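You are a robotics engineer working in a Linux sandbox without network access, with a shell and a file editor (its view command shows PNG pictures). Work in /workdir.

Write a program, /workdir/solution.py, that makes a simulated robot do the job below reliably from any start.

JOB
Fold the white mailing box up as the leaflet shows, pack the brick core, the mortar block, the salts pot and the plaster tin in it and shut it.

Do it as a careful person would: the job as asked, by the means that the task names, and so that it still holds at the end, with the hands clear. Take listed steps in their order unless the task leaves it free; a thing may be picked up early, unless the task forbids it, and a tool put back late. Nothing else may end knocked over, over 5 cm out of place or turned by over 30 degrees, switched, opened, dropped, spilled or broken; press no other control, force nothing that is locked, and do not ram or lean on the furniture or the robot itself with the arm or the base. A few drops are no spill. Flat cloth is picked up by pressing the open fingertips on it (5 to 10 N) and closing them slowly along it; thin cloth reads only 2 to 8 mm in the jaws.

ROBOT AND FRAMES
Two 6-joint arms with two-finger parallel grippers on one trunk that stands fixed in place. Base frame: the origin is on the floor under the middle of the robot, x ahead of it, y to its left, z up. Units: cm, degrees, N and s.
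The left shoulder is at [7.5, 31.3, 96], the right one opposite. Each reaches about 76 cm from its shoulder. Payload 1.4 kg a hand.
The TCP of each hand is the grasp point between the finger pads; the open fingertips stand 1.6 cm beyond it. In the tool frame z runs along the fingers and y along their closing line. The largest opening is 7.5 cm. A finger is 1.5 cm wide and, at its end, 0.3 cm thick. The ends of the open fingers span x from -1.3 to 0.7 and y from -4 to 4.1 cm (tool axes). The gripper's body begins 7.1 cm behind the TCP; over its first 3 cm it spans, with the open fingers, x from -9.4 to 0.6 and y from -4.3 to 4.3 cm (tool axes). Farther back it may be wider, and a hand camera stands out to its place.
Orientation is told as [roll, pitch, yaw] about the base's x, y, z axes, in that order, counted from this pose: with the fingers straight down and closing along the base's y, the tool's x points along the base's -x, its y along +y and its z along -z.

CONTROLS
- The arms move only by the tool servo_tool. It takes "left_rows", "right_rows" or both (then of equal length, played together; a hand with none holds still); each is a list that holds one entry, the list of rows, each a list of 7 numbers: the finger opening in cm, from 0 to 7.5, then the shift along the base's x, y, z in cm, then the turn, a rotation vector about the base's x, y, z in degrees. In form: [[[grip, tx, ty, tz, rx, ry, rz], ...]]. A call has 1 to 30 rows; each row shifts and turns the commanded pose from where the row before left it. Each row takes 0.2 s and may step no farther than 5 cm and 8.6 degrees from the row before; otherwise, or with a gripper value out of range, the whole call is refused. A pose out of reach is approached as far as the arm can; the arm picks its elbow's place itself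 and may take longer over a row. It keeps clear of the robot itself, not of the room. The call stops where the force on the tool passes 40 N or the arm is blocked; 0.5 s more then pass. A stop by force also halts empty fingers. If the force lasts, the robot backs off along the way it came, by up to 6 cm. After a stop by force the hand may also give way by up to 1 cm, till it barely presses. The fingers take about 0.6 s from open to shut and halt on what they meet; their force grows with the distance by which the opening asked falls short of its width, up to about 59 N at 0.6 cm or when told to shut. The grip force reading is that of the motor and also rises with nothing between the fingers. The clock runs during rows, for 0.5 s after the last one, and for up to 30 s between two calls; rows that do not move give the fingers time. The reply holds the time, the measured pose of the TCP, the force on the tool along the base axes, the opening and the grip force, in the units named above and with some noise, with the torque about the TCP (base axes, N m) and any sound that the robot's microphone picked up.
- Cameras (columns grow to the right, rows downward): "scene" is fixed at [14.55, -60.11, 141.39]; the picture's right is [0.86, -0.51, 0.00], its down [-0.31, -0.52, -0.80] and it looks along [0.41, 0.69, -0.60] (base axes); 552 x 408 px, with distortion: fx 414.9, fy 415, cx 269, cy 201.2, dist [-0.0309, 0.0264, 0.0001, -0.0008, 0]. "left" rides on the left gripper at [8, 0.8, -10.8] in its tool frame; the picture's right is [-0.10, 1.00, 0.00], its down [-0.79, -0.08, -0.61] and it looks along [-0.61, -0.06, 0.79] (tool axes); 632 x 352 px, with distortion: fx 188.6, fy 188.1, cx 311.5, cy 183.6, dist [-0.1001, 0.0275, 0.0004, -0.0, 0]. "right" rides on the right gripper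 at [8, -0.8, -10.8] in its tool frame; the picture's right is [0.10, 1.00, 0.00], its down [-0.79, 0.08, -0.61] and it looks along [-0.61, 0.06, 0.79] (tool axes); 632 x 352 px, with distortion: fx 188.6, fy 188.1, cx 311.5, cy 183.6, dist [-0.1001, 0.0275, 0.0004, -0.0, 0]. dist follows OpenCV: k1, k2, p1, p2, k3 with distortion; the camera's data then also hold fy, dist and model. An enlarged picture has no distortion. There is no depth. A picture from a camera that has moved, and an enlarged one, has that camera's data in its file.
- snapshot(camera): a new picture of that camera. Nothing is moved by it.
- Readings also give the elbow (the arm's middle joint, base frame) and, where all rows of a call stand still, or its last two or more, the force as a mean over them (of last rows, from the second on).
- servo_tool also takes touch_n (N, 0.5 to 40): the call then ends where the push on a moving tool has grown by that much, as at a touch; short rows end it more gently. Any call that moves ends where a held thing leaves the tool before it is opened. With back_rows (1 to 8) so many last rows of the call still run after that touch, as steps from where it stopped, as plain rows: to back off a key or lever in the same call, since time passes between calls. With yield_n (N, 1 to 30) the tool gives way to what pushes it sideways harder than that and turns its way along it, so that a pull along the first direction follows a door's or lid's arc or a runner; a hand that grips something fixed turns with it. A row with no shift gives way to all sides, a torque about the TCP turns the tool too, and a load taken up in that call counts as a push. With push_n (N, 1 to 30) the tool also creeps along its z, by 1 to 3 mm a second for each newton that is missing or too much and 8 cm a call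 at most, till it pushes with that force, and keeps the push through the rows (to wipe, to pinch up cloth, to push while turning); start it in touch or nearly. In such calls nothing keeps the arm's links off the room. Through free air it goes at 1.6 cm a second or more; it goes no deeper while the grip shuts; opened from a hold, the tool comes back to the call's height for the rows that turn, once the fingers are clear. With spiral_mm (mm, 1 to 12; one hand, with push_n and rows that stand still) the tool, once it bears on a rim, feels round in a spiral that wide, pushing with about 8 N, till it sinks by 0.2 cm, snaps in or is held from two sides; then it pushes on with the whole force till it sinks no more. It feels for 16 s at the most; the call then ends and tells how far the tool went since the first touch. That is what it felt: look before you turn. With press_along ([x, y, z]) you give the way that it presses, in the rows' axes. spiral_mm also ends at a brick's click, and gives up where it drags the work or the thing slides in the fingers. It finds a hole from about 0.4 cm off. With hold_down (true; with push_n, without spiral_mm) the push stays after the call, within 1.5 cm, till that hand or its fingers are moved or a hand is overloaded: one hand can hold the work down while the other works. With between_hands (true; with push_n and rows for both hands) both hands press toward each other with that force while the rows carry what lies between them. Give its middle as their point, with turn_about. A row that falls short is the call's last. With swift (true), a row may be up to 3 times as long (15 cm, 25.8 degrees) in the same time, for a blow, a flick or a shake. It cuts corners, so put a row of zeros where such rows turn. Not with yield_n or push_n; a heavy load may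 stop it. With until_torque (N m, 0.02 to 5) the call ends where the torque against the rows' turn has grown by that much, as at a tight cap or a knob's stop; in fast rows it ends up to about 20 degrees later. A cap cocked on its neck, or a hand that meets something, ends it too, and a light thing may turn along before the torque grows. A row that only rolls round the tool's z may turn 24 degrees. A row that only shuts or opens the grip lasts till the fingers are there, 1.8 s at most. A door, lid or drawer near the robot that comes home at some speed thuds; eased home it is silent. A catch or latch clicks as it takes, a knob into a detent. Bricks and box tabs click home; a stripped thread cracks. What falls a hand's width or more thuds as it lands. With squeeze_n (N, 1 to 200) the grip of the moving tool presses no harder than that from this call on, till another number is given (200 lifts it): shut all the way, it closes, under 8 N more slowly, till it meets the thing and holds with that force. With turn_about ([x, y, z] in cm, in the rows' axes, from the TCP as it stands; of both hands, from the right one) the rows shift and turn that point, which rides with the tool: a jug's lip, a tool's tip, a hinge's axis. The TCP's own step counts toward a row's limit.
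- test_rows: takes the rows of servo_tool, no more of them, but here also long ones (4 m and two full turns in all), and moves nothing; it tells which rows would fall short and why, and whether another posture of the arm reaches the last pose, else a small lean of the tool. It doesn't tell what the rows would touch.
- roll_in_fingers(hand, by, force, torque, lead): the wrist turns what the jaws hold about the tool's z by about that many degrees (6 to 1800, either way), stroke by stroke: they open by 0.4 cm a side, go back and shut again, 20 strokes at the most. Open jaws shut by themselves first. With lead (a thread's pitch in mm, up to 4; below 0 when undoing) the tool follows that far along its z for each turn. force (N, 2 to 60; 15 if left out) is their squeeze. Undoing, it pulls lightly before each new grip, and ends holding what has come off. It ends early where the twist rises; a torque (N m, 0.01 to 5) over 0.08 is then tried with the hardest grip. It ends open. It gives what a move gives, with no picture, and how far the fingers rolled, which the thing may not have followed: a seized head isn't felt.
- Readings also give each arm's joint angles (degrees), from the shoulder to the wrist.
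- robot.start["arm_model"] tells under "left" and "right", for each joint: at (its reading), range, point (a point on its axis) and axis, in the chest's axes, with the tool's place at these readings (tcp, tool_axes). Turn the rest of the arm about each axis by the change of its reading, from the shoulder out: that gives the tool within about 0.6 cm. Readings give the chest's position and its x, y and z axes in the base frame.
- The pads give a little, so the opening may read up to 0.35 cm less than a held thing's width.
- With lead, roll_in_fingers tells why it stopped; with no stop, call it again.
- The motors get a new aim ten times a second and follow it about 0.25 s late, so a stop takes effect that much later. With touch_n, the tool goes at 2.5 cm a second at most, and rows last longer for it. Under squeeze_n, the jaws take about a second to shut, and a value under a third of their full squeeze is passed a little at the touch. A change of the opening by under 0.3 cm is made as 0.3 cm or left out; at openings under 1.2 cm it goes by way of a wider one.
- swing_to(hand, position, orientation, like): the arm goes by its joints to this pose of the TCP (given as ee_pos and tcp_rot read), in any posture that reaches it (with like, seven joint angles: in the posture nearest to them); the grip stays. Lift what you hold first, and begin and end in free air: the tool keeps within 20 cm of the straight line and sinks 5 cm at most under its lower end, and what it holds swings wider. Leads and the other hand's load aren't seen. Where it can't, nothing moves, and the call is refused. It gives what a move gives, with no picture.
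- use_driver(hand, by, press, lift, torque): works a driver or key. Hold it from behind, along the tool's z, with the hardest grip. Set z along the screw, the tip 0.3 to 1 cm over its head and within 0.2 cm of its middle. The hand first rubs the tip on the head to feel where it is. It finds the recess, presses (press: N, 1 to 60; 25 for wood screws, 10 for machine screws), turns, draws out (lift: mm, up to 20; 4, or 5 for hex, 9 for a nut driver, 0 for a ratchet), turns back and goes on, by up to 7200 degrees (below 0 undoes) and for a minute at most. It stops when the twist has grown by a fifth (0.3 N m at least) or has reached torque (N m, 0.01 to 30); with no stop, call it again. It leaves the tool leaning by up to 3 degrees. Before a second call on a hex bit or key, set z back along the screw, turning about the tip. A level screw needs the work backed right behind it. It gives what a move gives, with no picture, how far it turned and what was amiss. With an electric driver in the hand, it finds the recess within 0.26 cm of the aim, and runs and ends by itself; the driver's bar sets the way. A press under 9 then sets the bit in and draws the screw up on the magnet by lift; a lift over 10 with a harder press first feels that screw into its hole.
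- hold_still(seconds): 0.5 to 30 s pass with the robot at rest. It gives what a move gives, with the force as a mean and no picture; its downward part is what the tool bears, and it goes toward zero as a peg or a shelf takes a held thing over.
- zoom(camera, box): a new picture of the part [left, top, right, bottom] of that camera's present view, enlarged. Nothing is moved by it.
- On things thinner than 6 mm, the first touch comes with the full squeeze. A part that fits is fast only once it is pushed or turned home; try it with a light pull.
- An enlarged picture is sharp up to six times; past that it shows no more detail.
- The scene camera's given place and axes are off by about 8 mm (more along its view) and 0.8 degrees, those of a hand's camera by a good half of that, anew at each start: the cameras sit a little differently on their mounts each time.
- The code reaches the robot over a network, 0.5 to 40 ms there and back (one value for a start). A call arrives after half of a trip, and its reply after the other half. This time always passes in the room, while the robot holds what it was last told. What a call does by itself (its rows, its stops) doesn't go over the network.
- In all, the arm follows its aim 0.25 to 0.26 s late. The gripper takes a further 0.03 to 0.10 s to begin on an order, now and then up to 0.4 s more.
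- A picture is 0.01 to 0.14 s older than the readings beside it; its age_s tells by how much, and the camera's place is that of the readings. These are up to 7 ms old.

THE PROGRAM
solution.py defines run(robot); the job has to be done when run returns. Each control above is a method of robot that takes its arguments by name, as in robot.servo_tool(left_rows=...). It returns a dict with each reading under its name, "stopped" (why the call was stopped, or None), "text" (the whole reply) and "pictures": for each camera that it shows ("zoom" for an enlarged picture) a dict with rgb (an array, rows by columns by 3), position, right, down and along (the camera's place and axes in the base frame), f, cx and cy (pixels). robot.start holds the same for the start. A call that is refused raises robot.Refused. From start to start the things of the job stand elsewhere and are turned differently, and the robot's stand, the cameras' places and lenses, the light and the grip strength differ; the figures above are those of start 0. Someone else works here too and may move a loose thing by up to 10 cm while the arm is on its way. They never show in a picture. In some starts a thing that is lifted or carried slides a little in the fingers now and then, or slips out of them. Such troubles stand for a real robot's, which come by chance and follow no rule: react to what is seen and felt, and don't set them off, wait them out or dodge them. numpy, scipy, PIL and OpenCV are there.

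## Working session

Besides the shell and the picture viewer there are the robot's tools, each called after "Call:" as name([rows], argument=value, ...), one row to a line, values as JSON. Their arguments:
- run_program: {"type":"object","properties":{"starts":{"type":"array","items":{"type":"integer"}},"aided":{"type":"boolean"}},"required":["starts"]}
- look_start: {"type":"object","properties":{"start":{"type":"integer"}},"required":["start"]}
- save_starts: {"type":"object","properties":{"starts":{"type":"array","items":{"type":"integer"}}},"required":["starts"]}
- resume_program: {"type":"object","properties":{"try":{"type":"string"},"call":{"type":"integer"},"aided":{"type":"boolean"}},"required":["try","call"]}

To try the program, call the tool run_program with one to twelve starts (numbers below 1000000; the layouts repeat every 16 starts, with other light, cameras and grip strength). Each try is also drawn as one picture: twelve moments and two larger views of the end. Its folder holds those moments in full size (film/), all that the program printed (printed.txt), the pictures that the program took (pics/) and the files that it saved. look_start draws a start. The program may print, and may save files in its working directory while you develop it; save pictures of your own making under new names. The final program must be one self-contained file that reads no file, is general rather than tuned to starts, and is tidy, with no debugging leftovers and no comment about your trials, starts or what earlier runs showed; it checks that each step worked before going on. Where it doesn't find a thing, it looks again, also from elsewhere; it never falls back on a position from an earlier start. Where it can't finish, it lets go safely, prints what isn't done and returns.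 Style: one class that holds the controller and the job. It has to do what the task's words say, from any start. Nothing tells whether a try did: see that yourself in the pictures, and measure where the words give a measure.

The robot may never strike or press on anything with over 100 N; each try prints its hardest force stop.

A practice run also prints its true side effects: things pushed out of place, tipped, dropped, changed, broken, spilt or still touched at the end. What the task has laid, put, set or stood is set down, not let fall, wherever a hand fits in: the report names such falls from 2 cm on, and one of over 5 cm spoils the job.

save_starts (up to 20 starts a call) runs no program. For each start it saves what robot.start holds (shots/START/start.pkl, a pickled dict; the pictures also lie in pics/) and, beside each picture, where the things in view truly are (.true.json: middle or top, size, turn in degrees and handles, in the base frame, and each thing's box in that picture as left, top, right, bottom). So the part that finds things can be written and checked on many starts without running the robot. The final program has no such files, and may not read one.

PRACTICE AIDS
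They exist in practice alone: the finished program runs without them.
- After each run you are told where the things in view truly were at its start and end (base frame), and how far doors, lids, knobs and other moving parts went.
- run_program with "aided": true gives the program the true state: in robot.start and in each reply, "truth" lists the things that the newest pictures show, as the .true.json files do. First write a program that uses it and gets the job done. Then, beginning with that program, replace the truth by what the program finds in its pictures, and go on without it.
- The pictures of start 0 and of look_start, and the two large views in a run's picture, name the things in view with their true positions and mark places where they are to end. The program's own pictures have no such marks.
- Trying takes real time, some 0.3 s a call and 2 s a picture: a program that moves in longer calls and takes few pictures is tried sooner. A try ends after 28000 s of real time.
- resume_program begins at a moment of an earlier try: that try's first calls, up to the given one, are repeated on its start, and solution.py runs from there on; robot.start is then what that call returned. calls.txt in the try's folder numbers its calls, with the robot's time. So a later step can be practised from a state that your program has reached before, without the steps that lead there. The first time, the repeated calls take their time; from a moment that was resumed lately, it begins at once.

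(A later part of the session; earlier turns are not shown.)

```bash
cd /workdir && cat src/c_see.py && cat src/z_dev.py
```

```text
    # ------------------------------------------------------------ seeing

    def photograph(self, camera, close=False):
        """A new picture with the arms' readings at that time. A close one of the scene shows only the box."""
        if close and camera == "scene":
            whole = dict(self.robot.start["pictures"]["scene"], camera=camera)
            R, origin = (part[EDGE_OWNER] for part in box_frames(self.box))
            points = (apply(R, EDGE_POINTS[:]) + origin)[::4, None] + 4 * np.vstack([np.eye(3), -np.eye(3)])
            pixels = project(whole, *self.camera_pose(whole), points).reshape(-1, 2)
            corners = np.clip([pixels.min(0), pixels.max(0)], 0, whole["rgb"].shape[1::-1])
            picture = self.robot.zoom(camera=camera, box=corners.astype(int).ravel().tolist())["pictures"]["zoom"]
        else:
            picture = self.robot.snapshot(camera=camera)["pictures"][camera]
        picture = dict(picture, camera=camera, joints={hand: self.read_joints(hand) for hand in HANDS},
                       gaps={hand: self.reading[hand + "_finger_gap"] for hand in HANDS}, shake=0.3)
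        if camera in HANDS:
            (eye, view), (at, axis) = stated_pose(picture), self.camera_mount[camera]
            R = view @ axis.T
            q = arm_joints(camera, eye - R @ at, R)
            picture["joints"][camera] = q - LINK_GIVE * joint_load(camera, q, self.now[camera].force)
            picture["shake"] = 1 + length(self.now[camera].force) / 5
        return self.develop(picture)

    def develop(self, picture):
        white = cv2.GaussianBlur(np.log(picture["rgb"].min(2).astype(np.float32) + 20), (0, 0), 0.8)
        return dict(picture, white=white)

    def camera_pose(self, picture, state=None):
        state = self.state if state is None else state
        camera = picture["camera"]
        if camera == "scene":
            eye, view = stated_pose(picture)
            return eye + state[..., SCENE][..., :3], turn(state[..., SCENE][..., 3:]) @ view
        errors = state[..., ARM[camera]]
        p, R = self.true_pose(camera, picture["joints"][camera], errors)
        at, axis = self.camera_mount[camera]
        return p + apply(R, at + errors[..., 16:19]), R @ turn(errors[..., 19:22]) @ axis

    def behind_arms(self, picture, eye, rays):
        """Which rays pass through or close by an arm."""
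        hidden = np.zeros(rays.shape[:-1], bool)
        for hand in HANDS:
            balls = self.balls(self.true_links(hand, picture["joints"][hand]), picture["gaps"][hand]) - eye
            own = hand == picture["camera"]
            shown = (LINK == 3) & ~CAMERA_BALLS & (FROM_TIP < 12) if own else LINK >= 0
            radius = RADIUS[shown] + (0.7 if own else 1.0 + 0.06 * FROM_TIP[shown])
            along = np.maximum(rays @ balls[shown].T, 0)
            hidden |= (dot(balls[shown], balls[shown]) - along ** 2 < radius ** 2).any(-1)
        return hidden

    def silhouette(self, picture, eye, view, frames):
        """Points of the box's outline that the picture shows, their outward directions, panels and cm a pixel."""
        R = frames[0][EDGE_OWNER]
        points = apply(R, EDGE_POINTS) + frames[1][EDGE_OWNER]
        outward, normal = apply(R, EDGE_OUTWARD), R[:, :, 2]
        away = unit(np.cross(np.cross(outward, normal), points - eye))
        away *= np.sign(dot(away, outward))[:, None]
        points = points + times(HALF * np.tanh(5 * dot(away, normal)), normal)
        pixels = project(picture, eye, view, points)
        size = 0.05 / (length(project(picture, eye, view, points + 0.05 * away) - pixels) + 1e-9)
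        height, width = picture["white"].shape
        keep = (pixels > 4).all(1) & (pixels < (width - 5, height - 5)).all(1) & (size < 1)
        points, away, owner, size = points[keep], away[keep], EDGE_OWNER[keep], size[keep]
        keep = ~self.behind_arms(picture, eye, unit(points - eye))
        for offset, on_card in ((2 * size + 0.2, False), (-1.5 * size - 0.15, True)):
            keep &= (cast(frames, eye, unit(points + times(offset, away) - eye))[0] >= 0) == on_card
        return points[keep], away[keep], owner[keep], size[keep]

    def edge_rows(self, picture, state, jolt, spread, shrink):
        """Find the outline near where the state puts it: offsets, their slopes in the state, reach, panels."""
        steps = np.vstack([state, state + 1e-3 * np.eye(len(state))[:BOX.start]])
        eyes, views = self.camera_pose(picture, steps)
        spins = np.vstack([np.radians(rotvec(views[1:] @ views[0].T)) / 1e-3, np.zeros((3, 3)), np.radians(np.eye(3))])
        shifts = np.vstack([(eyes[1:] - eyes[0]) / 1e-3, np.eye(3), np.zeros((3, 3))])
        eye, view = eyes[0] + jolt[:3], turn(jolt[3:]) @ views[0]
        frames = box_frames(state[BOX])
        points, away, owner, size = self.silhouette(picture, eye, view, frames)
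        by_camera = -(away @ shifts.T + np.cross(points - eye, away) @ spins.T)
        hinges = apply(frames[0], np.array([[*p.hinge, 0] for p in PANELS.values()])) + frames[1]
        folds = apply(frames[0], np.cross([[*p.outward, 0] for p in PANELS.values()], UP))
        whole = turn(UP, state[BOX][5])
        by_pose = np.radians(np.cross(points - state[BOX][:3], away) @ whole)
        by_crease = np.radians(dot(np.cross(folds, points[:, None] - hinges), away[:, None])) * MOVES[owner]
        slopes = np.hstack([by_camera[:, :-6], away, by_pose, by_crease, by_camera[:, -6:]])
        doubt = np.sqrt(dot(slopes[:, :-6] @ spread, slopes[:, :-6])) / size
        reach = np.maximum(np.minimum(2.5 * doubt, 36) * shrink, 3)
        marks = np.linspace(-1, 1, 49) * reach[:, None]
        lines = points[:, None] + times(marks * size[:, None], away[:, None])
        half = times(np.maximum(0.7, reach / 20) * size, away)[:, None]
        drop = np.nan_to_num(sample(picture["white"], project(picture, eye, view, lines - half))
                             - sample(picture["white"], project(picture, eye, view, lines + half)))
        drop[self.behind_arms(picture, eye, unit(lines[:, ::4] - eye)).repeat(4, 1)[:, :49]] = 0
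        best = (drop * np.exp(-0.5 * np.linspace(-1, 1, 49) ** 2)).argmax(1)
        rows = np.arange(len(best))
        found = (drop[rows, best] > 0.08) & (best > 0) & (best < 48)
        return marks[rows, best] * size, slopes, reach, size, found, owner

    def fit(self, pictures):
        """Refine the whole state on the card's outline. Gives, by panel, how much was in view and how much matched."""
        count = len(self.state)
        size_all = count + 6 * len(pictures)
        prior = np.zeros((size_all, size_all))
        prior[:count, :count] = np.linalg.inv(self.spread)
        jolts = np.concatenate([p["shake"] * np.array([0.07] * 3 + [0.15] * 3) for p in pictures])
        prior[count:, count:] = np.diag(jolts ** -2.0)
        change = np.zeros(size_all)
        for shrink in (1, 1, 0.7, 0.5, 0.35, 0.25, 0.15, 0.1, 0, 0):
            parts = []
            for i, picture in enumerate(pictures):
                own = slice(count + 6 * i, count + 6 * i + 6)
                offset, slopes, *rest = self.edge_rows(picture, self.state + change[:count], change[own],
                                                       self.spread, shrink)
                wide = np.zeros((len(offset), size_all))
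                wide[:, :count], wide[:, own] = slopes[:, :count], slopes[:, count:]
                parts.append((offset, wide, *rest))
            offset, slopes, reach, size, found, owner = (np.concatenate(part) for part in zip(*parts))
            noise = np.hypot(reach * size / 5, 0.05)
            step = np.zeros(size_all)
            for _ in range(5):
                weight = found / (1 + ((offset - slopes @ step) / noise) ** 2) / (2.5 * noise) ** 2
                known = prior + slopes.T @ (slopes * weight[:, None])
                step = np.linalg.solve(known, slopes.T @ (weight * offset) - prior @ change)
            change += step
        matched = found & (np.abs(offset - slopes @ step) < 1.2 * size + 0.1)
        tally = np.array([np.bincount(owner, weights, len(NAMES)) for weights in (None, matched)], float)
        return self.state + change[:count], np.linalg.inv(known)[:count, :count], tally

    def doubt(self, shift=0.0, heading=0.0, **creases):
        """Admit that the box may have slid, turned or folded."""
        for index, amount in [(0, shift), (1, shift), (5, heading)] + [(CREASE[n], a) for n, a in creases.items()]:
            self.spread[BOX.start + index, BOX.start + index] += amount ** 2

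    def expect(self, index, value, doubt):
        """Set one value of the box's state anew, given by its index or its crease's name."""
        i = BOX.start + CREASE.get(index, index)
        self.state[i] = value
        self.spread[i, :] = self.spread[:, i] = 0
        self.spread[i, i] = doubt ** 2

    def look(self, cameras=("scene",) + HANDS):
        self.state, self.spread, tally = self.fit([self.photograph(camera, True) for camera in cameras])
        return tally

    def check(self, **angles):
        for name, angle in angles.items():
            self.expect(name, angle, 8)
        self.doubt(0.5, 2)
        self.look()



# ================= development harness =================
import os, pickle, time, traceback, sys
np.set_printoptions(precision=2, suppress=True, linewidth=220)
import types
_m = types.ModuleType('solmod'); sys.modules['solmod'] = _m; _m.Way = Way; Way.__module__ = 'solmod'
LIVE = 'runs' in os.getcwd()
def LOG(*a):
    if LIVE:
        with open('log.txt', 'a') as f: print(*a, file=f)
    else: print(*a, flush=True)
def DUMP(name, x):
    if LIVE:
        with open(name, 'ab') as f: pickle.dump(x, f)
def START(): return int(os.getcwd().split('start')[-1].split('_')[0]) if LIVE else int(os.environ.get('START', 0))
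PART = {'front wall': 'front', 'wall top': 'top', 'inner wall': 'inner', 'back wall': 'back', 'lid': 'lid', 'lid flap': 'flap'}
for _w, _t in (('right', '+'), ('left', '-')):
    PART.update({_w + ' side': 'side' + _t, _w + ' front ear': 'front ear' + _t, _w + ' back ear': 'back ear' + _t, _w + ' lid wing': 'wing' + _t})
SHORT = {n: n.replace('front ear', 'fe').replace('back ear', 'be').replace('side', 's').replace('wing', 'w') for n in NAMES}
class Proxy:
    def __init__(s, r, calls=0):
        s.r = r; s.start = r.start; s.Refused = r.Refused; s.calls = calls; s.moves = 0; s.truth = {}; s.age = {}; s.absorb(r.start)
    def absorb(s, rep):
        T = rep.get('truth') or []
        if isinstance(T, dict): T = T['things']
        T = {t['name'].replace('white mailing box ', ''): t for t in T}
        s.age.update({k: s.moves for k in T}); s.truth.update(T)
    def __getattr__(s, n):
        def f(**k):
            s.calls += 1; s.moves += n not in ('snapshot', 'zoom'); rep = getattr(s.r, n)(**k); s.absorb(rep)
            for l in rep.get('text', '').split('\n'):
                if any(w in l.lower() for w in ('sound', 'heard', 'click', 'thud', 'out of reach')): LOG(f'   ## c{s.calls}', l[-100:])
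            if rep.get('stopped'): LOG(f'   ## c{s.calls} stopped', rep['stopped'])
            return rep
        return f
    def angles(s): return {PART[k]: t['now'] for k, t in s.truth.items() if k in PART and s.age.get(k) == s.moves}
    def text(s, full=False):
        b = s.truth.get('white mailing box')
        if not b: return ''
        now = {SHORT[PART[k]]: round(t['now']) for k, t in sorted(s.truth.items()) if k in PART}; now['at'] = '%.1f,%.1f,%.0f/%s' % (*b['centre'][:2], b['yaw'], b['tilt'])
        old = s.__dict__.setdefault('shown', {k: 0 for k in SHORT.values()})
        new = {k: v for k, v in now.items() if full and v or (v != old.get(k) if k == 'at' else abs(v - old.get(k, 0)) > 1)}; old.update(new)
        return ' '.join(f'{k}={v}' for k, v in new.items())
def fmt(x):
    if isinstance(x, Plan): return f'{x.cost:.1f} ' + ' '.join(h[0] + fmt(v) for h, v in x.settings.items()) + (' SLIDE' + fmt(x.slide) if x.slide else '')
    if isinstance(x, dict): return '{' + ' '.join(f'{k}:{fmt(v)}' for k, v in x.items()) + '}'
    return f'{x:.2g}' if isinstance(x, float) and abs(x) < 10 else f'{x:.0f}' if isinstance(x, float) else str(x)
class Dev(BoxPacker):
    cheat = True
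    def note(s, *a): LOG(f' c{s.robot.calls}', *map(fmt, a))
    def follow(s, paths, **k):
        super().follow(paths, **k)
        for h in paths:
            if s.now[h].step >= 2 and not s.now[h].force.any() and length(s.miss(h)) < 0.7:
                t = s.robot.text()
                if t: LOG(f"   . c{s.robot.calls} {h[0]} |", t)
                continue
            LOG(f"   . c{s.robot.calls} {h[0]} z{(lambda p, R: p[2] + TIP * R[2, 2] - TABLE)(*s.true_pose(h)):.1f}", *np.round(turn(UP, -s.box[5]) @ s.miss(h), 1), 'F', *np.round(turn(UP, -s.box[5]) @ s.felt(h), 1), *(['g', s.reading[h + '_finger_gap']] if s.now[h].gap or s.held[h] else []), '|', s.robot.text())
    def send(s, aims, **k):
        try: return super().send(aims, **k)
        finally: s.record()
    def record(s):
        box = s.box.copy()
        for k, t in s.robot.truth.items():
            if k in PART: box[CREASE[PART[k]]] = t['now']
        rec = dict(call=s.robot.calls, box=box, truth=dict(s.robot.truth), hands={})
        for h in HANDS:
            q = s.read_joints(h); F = s.felt(h)
            rec['hands'][h] = (*s.true_pose(h, q - LINK_GIVE * joint_load(h, q, F)), s.reading[h + '_finger_gap'], F, s.now[h].p, s.now[h].R, s.now[h].gap)
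        DUMP('rec.pkl', rec)
    def develop(s, p):
        s.__dict__.setdefault('raw', []).append(dict(p, rgb=cv2.imencode('.png', p['rgb'])[1]))
        return super().develop(p)
    def event(s, kind, before, **more):
        DUMP('looks.pkl', dict(kind=kind, call=s.robot.calls, pictures=s.__dict__.pop('raw', []), before=before, state=s.state.copy(), spread=s.spread.copy(), mount=s.camera_mount,
             truth=dict(s.robot.truth), angles=s.robot.angles(), packed=dict(s.packed), places=dict(s.places), **more))
    def things_cheat(s):
        for n, t in s.robot.truth.items():
            if n in SIZES and n not in s.packed and n not in s.held.values():
                s.places[n] = np.array(t['centre'])
                if n == 'mortar block': s.headings[n] = t['yaw']
    def find_card(s):
        if not s.cheat: return super().find_card()
        for c in HANDS + ('scene',): s.photograph(c)
        s.event('find_card', (s.state.copy(), s.spread.copy()))
        b = s.robot.truth['white mailing box']; s.things_cheat()
        s.expect(0, b['centre'][0], 1); s.expect(1, b['centre'][1], 1); s.expect(5, b['yaw'], 2)
        foot = {0: 74, 1: 69, 2: 57, 3: 75, 4: 63, 5: 71, 6: 72, 7: 62, 8: 58, 9: 63, 10: 71, 11: 67, 12: 67, 13: 62, 14: 71, 15: 62}[START() % 16]
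        s.to_leaflet = np.hypot(np.maximum(foot - FLOOR_PLAN[..., 0], 0), np.maximum(np.abs(FLOOR_PLAN[..., 1] - b['centre'][1]) - 30, 0))
        s.look(('scene',))
    def find_things(s):
        for c in HANDS + ('scene',): s.photograph(c)
        s.event('things', (s.state.copy(), s.spread.copy())); s.things_cheat()
    def look(s, cameras=('scene',) + HANDS, expected=None):
        before = s.state.copy(), s.spread.copy()
        pictures = [s.photograph(c, True) for c in cameras]
        if expected is not None: s.doubt(0.5, 2)
        for n, v in s.robot.angles().items():
            if abs(v - s.angle(n)) > 1: s.expect(n, v, 1)
        b = s.robot.truth['white mailing box']
        if s.robot.age['white mailing box'] == s.robot.moves:
            if length(s.box[:2] - b['centre'][:2]) > 2 or abs((s.box[5] - b['yaw'] + 180) % 360 - 180) > 4:
                LOG('   POSE OFF', s.box[[0, 1, 5]], b['centre'][:2], b['yaw'])
                s.expect(0, b['centre'][0], 1); s.expect(1, b['centre'][1], 1); s.expect(5, s.box[5] + (b['yaw'] - s.box[5] + 180) % 360 - 180, 2)
        s.state, s.spread, t = s.fit(pictures)
        s.event('look' if expected is None else 'check', before, expected=expected)
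        if expected is not None: LOG(f' c{s.robot.calls} check {int(t[1].sum())}/{int(t[0].sum())}', ' '.join(f'{SHORT[n]}={s.angle(n):.0f}' for n in expected), '@', *np.round(s.box[[0, 1, 5]], 1))
        return t
    def check(s, **angles):
        if not LIVE:
            for n, v in angles.items(): s.expect(n, v, 1)
            if angles.get('top') == 90: s.clicks = 2
            return
        s.look(expected=angles)
def run(robot):
    first = 0; job = None
    src = CONFIG.get('resume', {}); src = src.get(START()) if isinstance(src, dict) else src
    if src and robot.start.get('clock', 0) > 0.01:
        calls, D, first, start = pickle.load(open(f'/workdir/runs/{src}.pkl', 'rb'))
        job = Dev.__new__(Dev); job.__dict__.update(D); job.robot = Proxy(robot, calls); job.robot.truth = {**job.old_truth, **job.robot.truth}; job.robot.start = start
    else: job = Dev(Proxy(robot))
    job.cheat = CONFIG.get('cheat', True)
    steps = job.steps()
    if 'exp' in CONFIG:
        G = dict(globals()); exec(open('/workdir/' + CONFIG['exp']).read(), G); steps[CONFIG['at']:] = [lambda: G['experiment'](job)]
    for i in range(first, min(len(steps), CONFIG.get('until', 99))):
        LOG(f'== {i} call {job.robot.calls} t={job.reading["clock"]:.0f} cpu={time.process_time():.0f}')
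        try: steps[i]()
        except Exception: LOG(traceback.format_exc()[-400:]); break
        job.old_truth = job.robot.truth
        if LIVE: pickle.dump((job.robot.calls, {k: v for k, v in job.__dict__.items() if k != 'robot'}, i + 1, dict(job.robot.start)), open(f'state{i + 1}.pkl', 'wb'))
    LOG(f'== end call {job.robot.calls} t={job.reading["clock"]:.0f} cpu={time.process_time():.0f}', job.robot.text(True))
```

```bash
cd /workdir && cat src/d_ways.py
```

```text
    # ------------------------------------------------------------ families of hand paths

    def angle(self, name):
        return self.box[CREASE[name]]

    def on_card(self, name, u, v, box=None):
        R, origin = box_frames(self.box if box is None else box)
        return origin[NAMES.index(name)] + apply(R[NAMES.index(name)], vec(u, v, HALF))

    def hinge(self, name, box=None):
        """A crease's middle, its direction, and the panel's outward and inner directions at any angle."""
        box = (self.box if box is None else box).copy()
        box[CREASE[name]] = 0
        R, origin = (part[NAMES.index(name)] for part in box_frames(box))
        out, up = R @ (*PANELS[name].outward, 0), R[:, 2]
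        return (origin + R @ (*PANELS[name].hinge, 0), np.cross(up, out),
                lambda a: times(cos(a), out) + times(sin(a), up),
                lambda a: times(cos(a), up) - times(sin(a), out))

    def pressing(self, us, vs, force, brace=(0, 0)):
        """Press the box's floor down on the table with the open fingertips, braced against a push along it."""
        def build(a):
            R = turn(UP, a["heading"]) @ DOWN @ turn(Y, a["lean"])
            p = self.on_card("base", a["u"], a["v"]) - TIP * R[..., 2] + times(0.65 * np.abs(R[..., 2, 0]), UP)
            back = unit(2 * UP - R[..., 2])
            ways = [Way(p + 7.5 * back, R, 6.0), Way(p + 0.8 * back, R, 6.0, step=2, touch=("base",)),
                    Way(p, R, 6.0, times(a["effort"], push), step=0.6, touch=("base",))]
            return ways, (a["lean"] / 70) ** 2 + 8 * (1 - a["effort"])

        push = turn(UP, self.box[5]) @ (*brace, -force)
        return build, dict(u=us, v=vs, heading=(-180, 180), lean=(-45, 28), effort=(0.8, 1))

    def chain(self, name):
        """The widths of the panels from a wall's crease to its free edge, and their slopes against the first."""
        if name == "front":
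            return np.array([5.48, 0.63, 5.32]), np.cumsum([0, self.angle("top"), self.angle("inner")])
        return np.array([5.47]), np.zeros(1)

    def prying(self, name, places, angle, press, lift, follow=0.6):
        """Lift a wall off the table by the friction of one fingertip against its edge."""
        def build(a):
            middle, along, out, inner = self.hinge(name)
            spans = self.chain(name)[0]

            def way(t, beyond=0.0, rise=0.0, lifting=0.0, share=0.0, **more):
                slopes = t + min(0.6 * t, 12) * np.arange(len(spans))
                last = slopes[-1]
                aim = 84 + follow * last
                facing = axes(np.cross(inner(aim), -out(aim)), inner(aim), -out(aim)) @ turn(Y, a["slant"])
                p = middle + times(a["place"], along) + spans @ out(slopes) + beyond * out(last)
                p = p + times(0.65 * np.abs(sin(a["slant"])) - HALF + 0.03 + rise, inner(last))
                chord = atan(spans @ sin(slopes), spans @ cos(slopes))
                return Way(p - apply(facing, (0, -2, TIP)), facing @ turn(UP, 180 * (a["flip"] > 0)), 4,
                           lifting * inner(chord) - share * press * out(chord), **more)

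            ways = [way(0, 0.6, 5), way(0, 0.6, 0.7, step=2), way(0, 0.6, 0, -5, step=0.3),
                    way(0, 0.6, 0, -5, 0.6), way(0, 0, 0, -3, 1, step=0.25)]
            ways += [way(t, 0, 0, min(t / 15, 1) * lift, np.interp(t, (25, 45), (1, 0.7)), step=0.8,
                         box=self.folded(**{name: t}), touch=NAMES) for t in np.linspace(0, angle, 7)[1:]]
            ways += [ways[-1]._replace(p=ways[-1].p + 1.0 * out(angle), force=NONE)]
            ways += [ways[-1]._replace(p=ways[-1].p + 2 * out(angle) + 3 * UP, step=2)]
            return ways, (a["slant"] / 35) ** 2 + (a["place"] / 12) ** 2

        return build, dict(place=places, slant=(-35, 35), flip=(-1, 1))

    def pushing(self, name, places, angle, moment, deep=2.0, last_depth=2.0):
        """Fold a raised wall on: the shut fingers lift its edge and then slide down behind it."""
        def build(a):
            middle, along, out, inner = self.hinge(name)
            first, (spans, bends) = self.angle(name), self.chain(name)
            radius, ahead = length(spans @ out(bends)), atan(spans @ sin(bends), spans @ cos(bends))
            twist = turn(Y, a["slant"]) @ turn(UP, a["spin"])
            flat = np.abs(cos(a["spin"]))
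            ways = []
            plain = min(angle, 135)
            for t in [*np.linspace(first, plain, 3 + int((plain - first) / 10)), *np.arange(angle, plain, -4)[::-1]]:
                chord, slope = t + ahead, t + bends[-1]
                aim = 90 - a["lean"] + a["follow"] * (t - first) / (angle - first)
                R = axes(np.cross(inner(aim), -out(aim)), inner(aim), -out(aim)) @ twist
                steep = aim + 10 * flat - slope
                lowest = 0.65 * np.abs(R[..., 2, 0]) + 0.3 * np.abs(R[..., 2, 1])
                room = np.clip(radius * sin(min(first + ahead, 60)) - 0.5, 0.6, deep)
                depth = np.interp(steep, (-5, 25), (last_depth, room))
                depth = np.minimum(depth, radius * sin(min(chord, 60)) - 0.1 - lowest)
                touching = np.maximum(aim, slope)
                proud = 0.65 * np.abs(dot(R[..., 0], inner(touching))) + 0.3 * np.abs(dot(R[..., 1], inner(touching)))
                tip = middle + times(a["place"], along) + radius * out(chord) - times(depth, out(touching))
                tip = tip - times(HALF + proud + 0.12 * depth * flat * (steep > 5), inner(touching))
                bite = np.tan(np.radians(np.clip(steep - 25, 0, 60)))
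                lever = radius - depth * (steep < 0)
                force = times(moment * np.interp(t, (45, 90, 135, 150), (1, 0.72, 0.72, 2.4)) / lever,
                              inner(chord) - times(bite + np.interp(t, (55, 85, 135, 152), (0, 0.15, 0.25, 0.2)), out(chord)))
                riding = {n: -3 * max(t - 136, 0) for n in NAMES if "ear" in n and PANELS[n].parent == name and t > 135}
                ways.append(Way(tip - TIP * R[..., 2], R, 0, force, step=0.7, box=self.folded(**{name: t}, **riding),
                                touch=(name, "top", "inner")[:len(spans)], loose=times(steep < 5, out(slope))))
            clear = ways[0]._replace(p=ways[0].p + 1.0 * out(0), force=NONE, step=2)
            ways = [clear._replace(p=clear.p + 5 * UP, touch=()), clear, ways[0]._replace(force=NONE)] + ways
            sprung = max(0.55 * angle, first)
            back = min(ways[3:], key=lambda way: abs(way.box[CREASE[name]] - sprung))
            ways.append(back._replace(p=back.p - 0.7 * inner(sprung) + 0.7 * UP, force=NONE, step=1))
            ways.append(ways[-1]._replace(p=ways[-1].p + 5 * UP, step=2.5))
            heel = dot(apply(R, (-0.7, 0, -0.7)), inner(angle))
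            return ways, ((a["slant"] / 70) ** 2 + ((a["lean"] - 25) / 45) ** 2 + ((aim - 100) / 70) ** 2
                          + ((a["place"] - np.mean(places)) / 15) ** 2 + (angle > 120) * unease(-8 * (heel + 0.35)))

        return build, dict(place=places, slant=(-45, 45), spin=(-10, 190), lean=(-10, 35), follow=(-20, 50))

    def gripping(self, name, us, vs, headings, stages, force=NONE, wide=4.0, spare=()):
        """Pinch a panel and take it through these states of the box. The heading is the fingers' on the flat card."""
        def build(a):
            boxes = stages()
            z = vec(cos(a["heading"]), sin(a["heading"]), 0)
            y = times(np.sign(a["flip"] + 1e-9), UP)
            grasp, at = axes(np.cross(y, z), y, z), vec(a["u"], a["v"], 0) - TIP * z

            def way(box, gap, back=0.0, **more):
                R, origin = (part[NAMES.index(name)] for part in box_frames(box))
                return Way(origin + apply(R, at - back * z), R @ grasp, gap, box=box, touch=(name,) + spare, **more)

            ways = [way(boxes[0], wide, 6.5), way(boxes[0], wide, step=1.5), way(boxes[0], 0, step=1)]
            ways += [way(box, 0, force=force, step=1.5) for box in boxes[1:]]
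            ways += [way(boxes[-1], 2.5, step=1), way(boxes[-1], 2.5, 6.5, step=2)]
            return ways, ((a["heading"] - np.mean(headings)) / 70) ** 2 + ((a["u"] - np.mean(us)) / 10) ** 2

        return build, dict(u=us, v=vs, heading=headings, flip=(-1, 1))

    def handling(self, stages, force=NONE):
        """Take the tray through these states by its double wall."""
        return self.gripping("front", (-5, 5), (-10.2, -10.2), (55, 125), stages, force, spare=("top", "inner"))

    def towing(self, side, stages):
        """Take the box through these states by a side wall."""
        s = PANELS[side].outward[0]
        return self.gripping(side, (13.2 * s, 13.2 * s), (-4, 4), (55 + 90 * s, 125 + 90 * s), stages)

    def clamping(self):
        """Hold the tray down by its double wall."""
        build, ranges = self.handling(lambda: [self.box] * 2, -8 * UP)

        def hold(a):
            ways, dislike = build(a)
            return ways[:4], dislike

        return hold, ranges

    def tipping(self, angle=75):
        """Bend the back wall's crease by tipping the tray up about it."""
        def tipped(by, back):
            box = self.folded(back=back)
            box[3] -= by
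            box[:3] += self.hinge("back")[0] - self.hinge("back", box)[0]
            return box

        return self.handling(lambda: [tipped(t, max(t, self.angle("back"))) for t in np.linspace(0, angle, 9)]
                             + [tipped(t, max(t, 0.55 * angle)) for t in np.linspace(angle, 0, 5)[1:]], -2 * UP)

    def winging(self, name, back, angle=157):
        """Roll a wing over on to the lid, which is held at this slope."""
        def stages():
            first = max(self.angle(name), 25)
            boxes = [self.folded(**{name: first})]
            boxes += [self.folded(back=back, lid=0, flap=min(0, 120 - t), **{name: t})
                      for t in [*np.linspace(first, angle, 6), 120, 94]]
            return boxes + [self.folded(back=35, lid=0, **{name: 94})]

        s = PANELS[name].outward[0]
        return self.gripping(name, sorted((13.1 * s, 13.6 * s)), (23.4, 23.9), (-125 - 15 * s, -55 - 15 * s), stages,
                             wide=6.5, spare=("flap", "lid"))

    def flapping(self, back, angle=113):
        """Bend the flap only so far that it will still press against the front wall from inside."""
        def stages():
            first, last = self.box, self.folded(back=back, lid=0, flap=angle)
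            return [first + t * (last - first) for t in np.linspace(0, 1, 7)] + [
                self.folded(back=b, lid=0, flap=t) for b, t in ((back, 85), (40, 69), (30, 67))]

        return self.gripping("flap", (-6, 6), (30, 30.4), (-145, -35), stages)

    def carrying(self, name, spot):
        """Take a sample from where it is and set it down on this spot of the box's floor."""
        place, heading = self.places[name], self.headings.get(name)

        def build(a):
            askew = 0 * a["heading"] if heading is None else (a["heading"] - heading + 45) % 90 - 45
            wide = SIZES[name][0] * (cos(askew) + np.abs(sin(askew))) + 1.4
            R = turn(UP, a["heading"]) @ DOWN @ turn(Y, a["lean"])
            turned = turn(UP, a["turn"]) @ R
            take = np.append(place[:2], TABLE + 2.0) + 0 * R[..., 2]
            at = vec(spot[0] + a["u"], spot[1] + a["v"])
            put = self.on_card("base", at[..., 0], at[..., 1]) + 2.0 * UP
            ways = [Way(take + 4 * UP - 3 * R[..., 2], R, OPEN), Way(take, R, OPEN, step=1.5, touch=(name,)),
                    Way(take, R, 0, touch=(name,)), Way(take + 3 * UP, R, 0, step=1.5, touch=(name,))]
            ways = [way._replace(fixed=True) for way in ways]
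            ways += [Way(put + 7 * UP, turned, 0), Way(put + 1 * UP, turned, wide, step=1.5),
                     Way(put, turned, wide, -3 * UP, step=0.5), Way(put + 8 * UP, turned, wide, step=2)]
            return ways, ((a["lean"] / 50) ** 2 + (a["turn"] / 300) ** 2 + (askew / 15) ** 2 + (a["u"] ** 2 + a["v"] ** 2) / 4
                          + sum(unease(3 * (length(at - other) - 5.2)) for other in self.packed.values()))

        return build, dict(heading=(-180, 180), lean=(-50, 35), turn=(-150, 150), u=(-0.6, 0.6), v=(-0.4, 0.8))

    def seating(self):
        """Pinch the double wall and rock inwards, which shears the inner wall down into its slots."""
        def build(a):
            middle, along, out, inner = self.hinge("front")
            tip = middle + times(a["place"], along) + 3.7 * out(90) + 0.3 * inner(90)

            def way(aim, gap, rise=0.0, **more):
                R = axes(np.cross(inner(aim), -out(aim)), inner(aim), -out(aim)) @ turn(Y, a["slant"])
                return Way(tip + rise * UP - TIP * R[..., 2], R @ turn(UP, 180 * (a["flip"] > 0)), gap,
                           touch=("front", "top", "inner"), **more)

            ways = [way(90, 3.5, 6), way(90, 1.6, step=1), way(90, 0, step=0.5)]
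            ways += [way(aim, 0, force=-10 * UP, step=0.5) for aim in (90, 105, 120)]
            return ways + [way(110, 3.5, step=1), way(110, 3.5, 6)], (a["slant"] / 30) ** 2 + (a["place"] / 6) ** 2

        return build, dict(place=(-4, 4), slant=(-25, 25), flip=(-1, 1))

    def poking(self, name, angle):
        """Swing an ear in with the shut fingers, low down, so that its wall is hardly pushed."""
        def build(a):
            middle, along, out, inner = self.hinge(name)
            first = self.box[CREASE[name]]
            along = along * np.sign(along[2])
            finger = BALLS[FROM_TIP < 4.3, 1:4] - (0, 0, TIP)
            ways, dislike = [], (a["about x"] ** 2 + a["about y"] ** 2) / 60 ** 2
            for t in np.linspace(first, angle, 10):
                heading = a["heading"] + a["follow"] * (t - first) * np.cross(out(0), inner(0))[2]
                R = turn(vec(a["about x"], a["about y"], 0)) @ turn(UP, heading) @ DOWN
                facing = unit(inner(t) * (1, 1, 0))
                proud = dot(apply(R[..., None, :, :], finger), facing) + RADIUS[FROM_TIP < 4.3]
                shank, proud = proud.max(-1), proud[..., finger[:, 2] > -1.2].max(-1)
                dislike = dislike + np.maximum(shank - 1.1, 0) / 4 + (t < 55) * np.maximum(shank - proud - 0.1, 0)
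                p = middle - np.interp(t, (50, 90), (1.85, 1.3)) * along + 4.4 * out(t) - times(proud + HALF, facing)
                ways.append(Way(p - TIP * R[..., 2], R, 0, np.interp(t, (30, 90), (1.7, 1.1)) * facing, step=0.9,
                                box=self.folded(**{name: t}), touch=(name,)))
            clear = ways[0]._replace(p=ways[0].p - (1.4 + 4 * length(along[:2])) * unit(inner(first) * (1, 1, 0)),
                                     force=NONE, step=2, touch=())
            ways = [clear._replace(p=clear.p + 5.5 * UP), clear] + ways
            back = min(ways[2:], key=lambda way: abs(way.box[CREASE[name]] - 0.6 * angle))
            ways.append(back._replace(p=back.p - 1.2 * inner(0.6 * angle), force=NONE, step=1))
            ways.append(ways[-1]._replace(p=ways[-1].p + 5.5 * UP, step=2.5))
            return ways, dislike

        return build, {"about x": (-35, 35), "about y": (-35, 35), "heading": (-180, 180), "follow": (0, 0.8)}

    def rolling(self):
        """Tip the inner wall over with one finger and squeeze it home against the other, right down at the floor."""
        def build(a):
            middle, along, out, inner = self.hinge("front")
            first, bent = self.angle("front"), self.angle("top") + self.angle("inner")
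            stages = [(first, bent, 0.5), (first / 2 + 43, bent + 2, 1)]
            stages += [stage for stage in ((92, 8, 2), (94, 25, 3.3), (94, 45, 3.5), (93, 65, 3.5), (91, 80, 4), (86, 88, 4),
                                           (86, 100, 4.5), (87, 112, 5.5), (88, 122, 6), (89, 132, 6), (90, 145, 6), (90, 157, 6),
                                           (90, 180, 6)) if stage[1] > bent + 4]
            ways = []
            for front, t, force in stages:
                top = min(0.8 * t, 85)
                aim = 90 - np.interp(t, (0, 90, 120, 150), (1, 0.7, 0.6, 0)) * a["lean"]
                facing = axes(np.cross(inner(aim), -out(aim)), inner(aim), -out(aim)) @ turn(Y, a["slant"])
                crest = middle + times(a["place"], along) + 5.48 * out(front) + 0.63 * out(front + top)
                reach = np.interp(t, (112, 145, 157, 180), (3.8, 5.2, 5.3, 4.9))
                tip = crest + reach * out(front + t) - (HALF + 0.3 * max(cos(t), 0)) * inner(front + t)
                gap = OPEN if t < 115 else 0.9 + reach * sin(t) + np.interp(t, (120, 160), (1.0, 0))
                tip = tip + times(0.65 * np.abs(sin(a["slant"])) * sin(min(t, 90)), UP)
                ways.append(Way(tip - apply(facing, (0, gap / 2, TIP)), facing @ turn(UP, 180 * (a["flip"] > 0)), gap,
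                                force * inner(min(front + t + 10 * (t > 85), 195)), step=0.6,
                                box=self.folded(front=front, top=top, inner=t - top), touch=("front", "top", "inner")))
            clear = ways[0]._replace(p=ways[0].p + 2.5 * out(0), force=NONE, step=2)
            ways = [clear._replace(p=clear.p + 4 * UP, touch=()), clear] + ways
            ways.append(ways[-1]._replace(gap=3.0, force=NONE))
            ways.append(ways[-1]._replace(p=ways[-1].p + 8 * UP, step=2))
            return ways, (a["slant"] / 40) ** 2 + ((a["lean"] - 25) / 40) ** 2 + (a["place"] / 10) ** 2

        return build, dict(place=(-5, 5), slant=(-35, 35), flip=(-1, 1), lean=(10, 35))

    def shutting_stages(self):
        """States of the box as the lid is swept over (9), the flap tucked in (8) and the lid pressed home (3)."""
        first, flap = self.angle("back") + self.angle("lid"), self.angle("flap")
        stages = [(t, flap) for t in (*np.linspace(first, max(first, 90), 5), *np.linspace(max(first, 90), 150, 5)[1:])]
        stages += [(150, flap)] * 3 + [(150, flap + 15), (149, 100), (150, 116), (159, 114), (167, 110)]
        stages += [(170, 96), (176, 92), (181, 90)]
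        return [self.folded(back=max(min(t, 90) - self.angle("lid") * (t < 90), self.angle("back")),
                            lid=max(t - 90, self.angle("lid")), flap=folded) for t, folded in stages]

    def closing(self):
        """Sweep the lid over with one finger and press it home, while the other finger backs the box."""
        def build(a):
            boxes = self.shutting_stages()
            along, out, inner = self.hinge("back")[1:]
            first = self.angle("back") + self.angle("lid")
            start = np.clip((19.8 * sin(min(first, 60)) - 1) / 0.85, 1, 5)
            ways = []
            for i, box in enumerate(boxes):
                t = box[CREASE["back"]] + box[CREASE["lid"]]
                depth = np.interp(t, (first, first + 25), (0, -0.8)) + start + np.interp(t, (90, 135), (0, 9.6 - start))
                aim = np.interp(t, (30, 70), (1, 0)) * (38 - a["lean"]) + np.interp(i, (6, 8, 9, 10, 14, 19), (52, 74, 74, 52, 52, 64))
                facing = axes(np.cross(inner(aim), -out(aim)), inner(aim), -out(aim)) @ turn(Y, a["slant"])
                touching = np.maximum(t, aim + 11)
                tip = self.on_card("lid", a["place"], 27.46, box) - HALF * inner(t) - times(depth, out(touching))
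                proud = 0.65 * np.abs(sin(a["slant"])) * sin(touching - aim) + 0.3 * np.abs(cos(touching - aim))
                tip = tip - times(HALF + proud, inner(touching))
                behind = (self.on_card("back", 0, 12, box) - tip) @ out(0) + 0.35 + 0.4 * np.abs(sin(a["slant"]))
                gap = 0 if i < 9 else OPEN if i < 11 else behind / sin(aim)
                ways.append(Way(tip - apply(facing, vec(0, gap / 2, TIP)), facing @ turn(UP, 180 * (a["flip"] > 0)), gap,
                                np.interp(t, (90, 135, 152, 168, 181), (1.2, 2, 2, 3.5, 9)) * inner(t), step=1,
                                box=box, touch=("lid", "flap", "back", "back ear+", "back ear-")))
            clear = ways[0]._replace(p=ways[0].p + 1.5 * out(0), force=NONE, step=2)
            ways = [clear._replace(p=clear.p - 7 * clear.R[..., 2]), clear, ways[0]._replace(force=NONE)] + ways
            ways.append(ways[-1]._replace(p=ways[-1].p + 1 * UP + 0.7 * out(0), force=NONE, step=0.25))
            ways.append(ways[-1]._replace(p=ways[-1].p + 6 * UP + 5 * out(0), step=2))
            return ways, (a["slant"] / 40) ** 2 + ((a["lean"] - 45) / 30) ** 2 + (a["place"] / 5) ** 2

        return build, dict(place=(-4, 4), slant=(-30, 30), flip=(-1, 1), lean=(35, 55))

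    def tucking(self):
        """Keep the box from sliding while its lid is swept over, then push the flap in behind the front wall."""
        def build(a):
            boxes = self.shutting_stages()
            middle, along, out, inner = self.hinge("front")
            aim = a["aim"]
            R = axes(np.cross(inner(aim), -out(aim)), inner(aim), -out(aim)) @ turn(Y, a["slant"])
            R = R @ turn(UP, 180 * (a["flip"] > 0))

            def against(point, normal, box, room=0.0, force=NONE, **more):
                proud = np.abs(normal @ R) @ (0.65, 0.3, 0)
                return Way(point + times(2 * HALF + proud + room, normal) - TIP * R[..., 2], R, 0, force,
                           box=box, touch=("front", "inner", "top", "flap"), **more)

            def on_flap(box, *more):
                normal = -box_frames(box)[0][NAMES.index("flap")][:, 2]
                return against(self.on_card("flap", a["place"], 31.1, box), normal, box, *more, step=0.6)

            wall = self.on_card("front", a["place"], -9.7)
            ways = [against(wall + 6 * UP, out(0), None, 2), against(wall, out(0), None, 1.5, step=2)]
            ways += [against(wall, out(0), box, step=0.4) for box in boxes[:1] + boxes[:9]]
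            ways += [against(wall + 4 * UP, out(0), boxes[9], 3.5, step=2), on_flap(boxes[10], 1.5), on_flap(boxes[11])]
            ways += [on_flap(box, 0, -force * out(0)) for box, force in zip(boxes[12:17], (1.5, 2.5, 3, 3, 2.5))]
            ways += [against(wall + 6 * UP, out(0), box, room, step=1) for box, room in zip(boxes[17:], (1, 3, 3))]
            ways += [ways[-1], ways[-1]._replace(p=ways[-1].p + 3 * UP, step=2)]
            return ways, (a["place"] / 4) ** 2 + (a["slant"] / 60) ** 2 + ((aim - 48) / 30) ** 2

        return build, dict(place=(-3, 3), aim=(35, 60), slant=(-40, 40), flip=(-1, 1))
```

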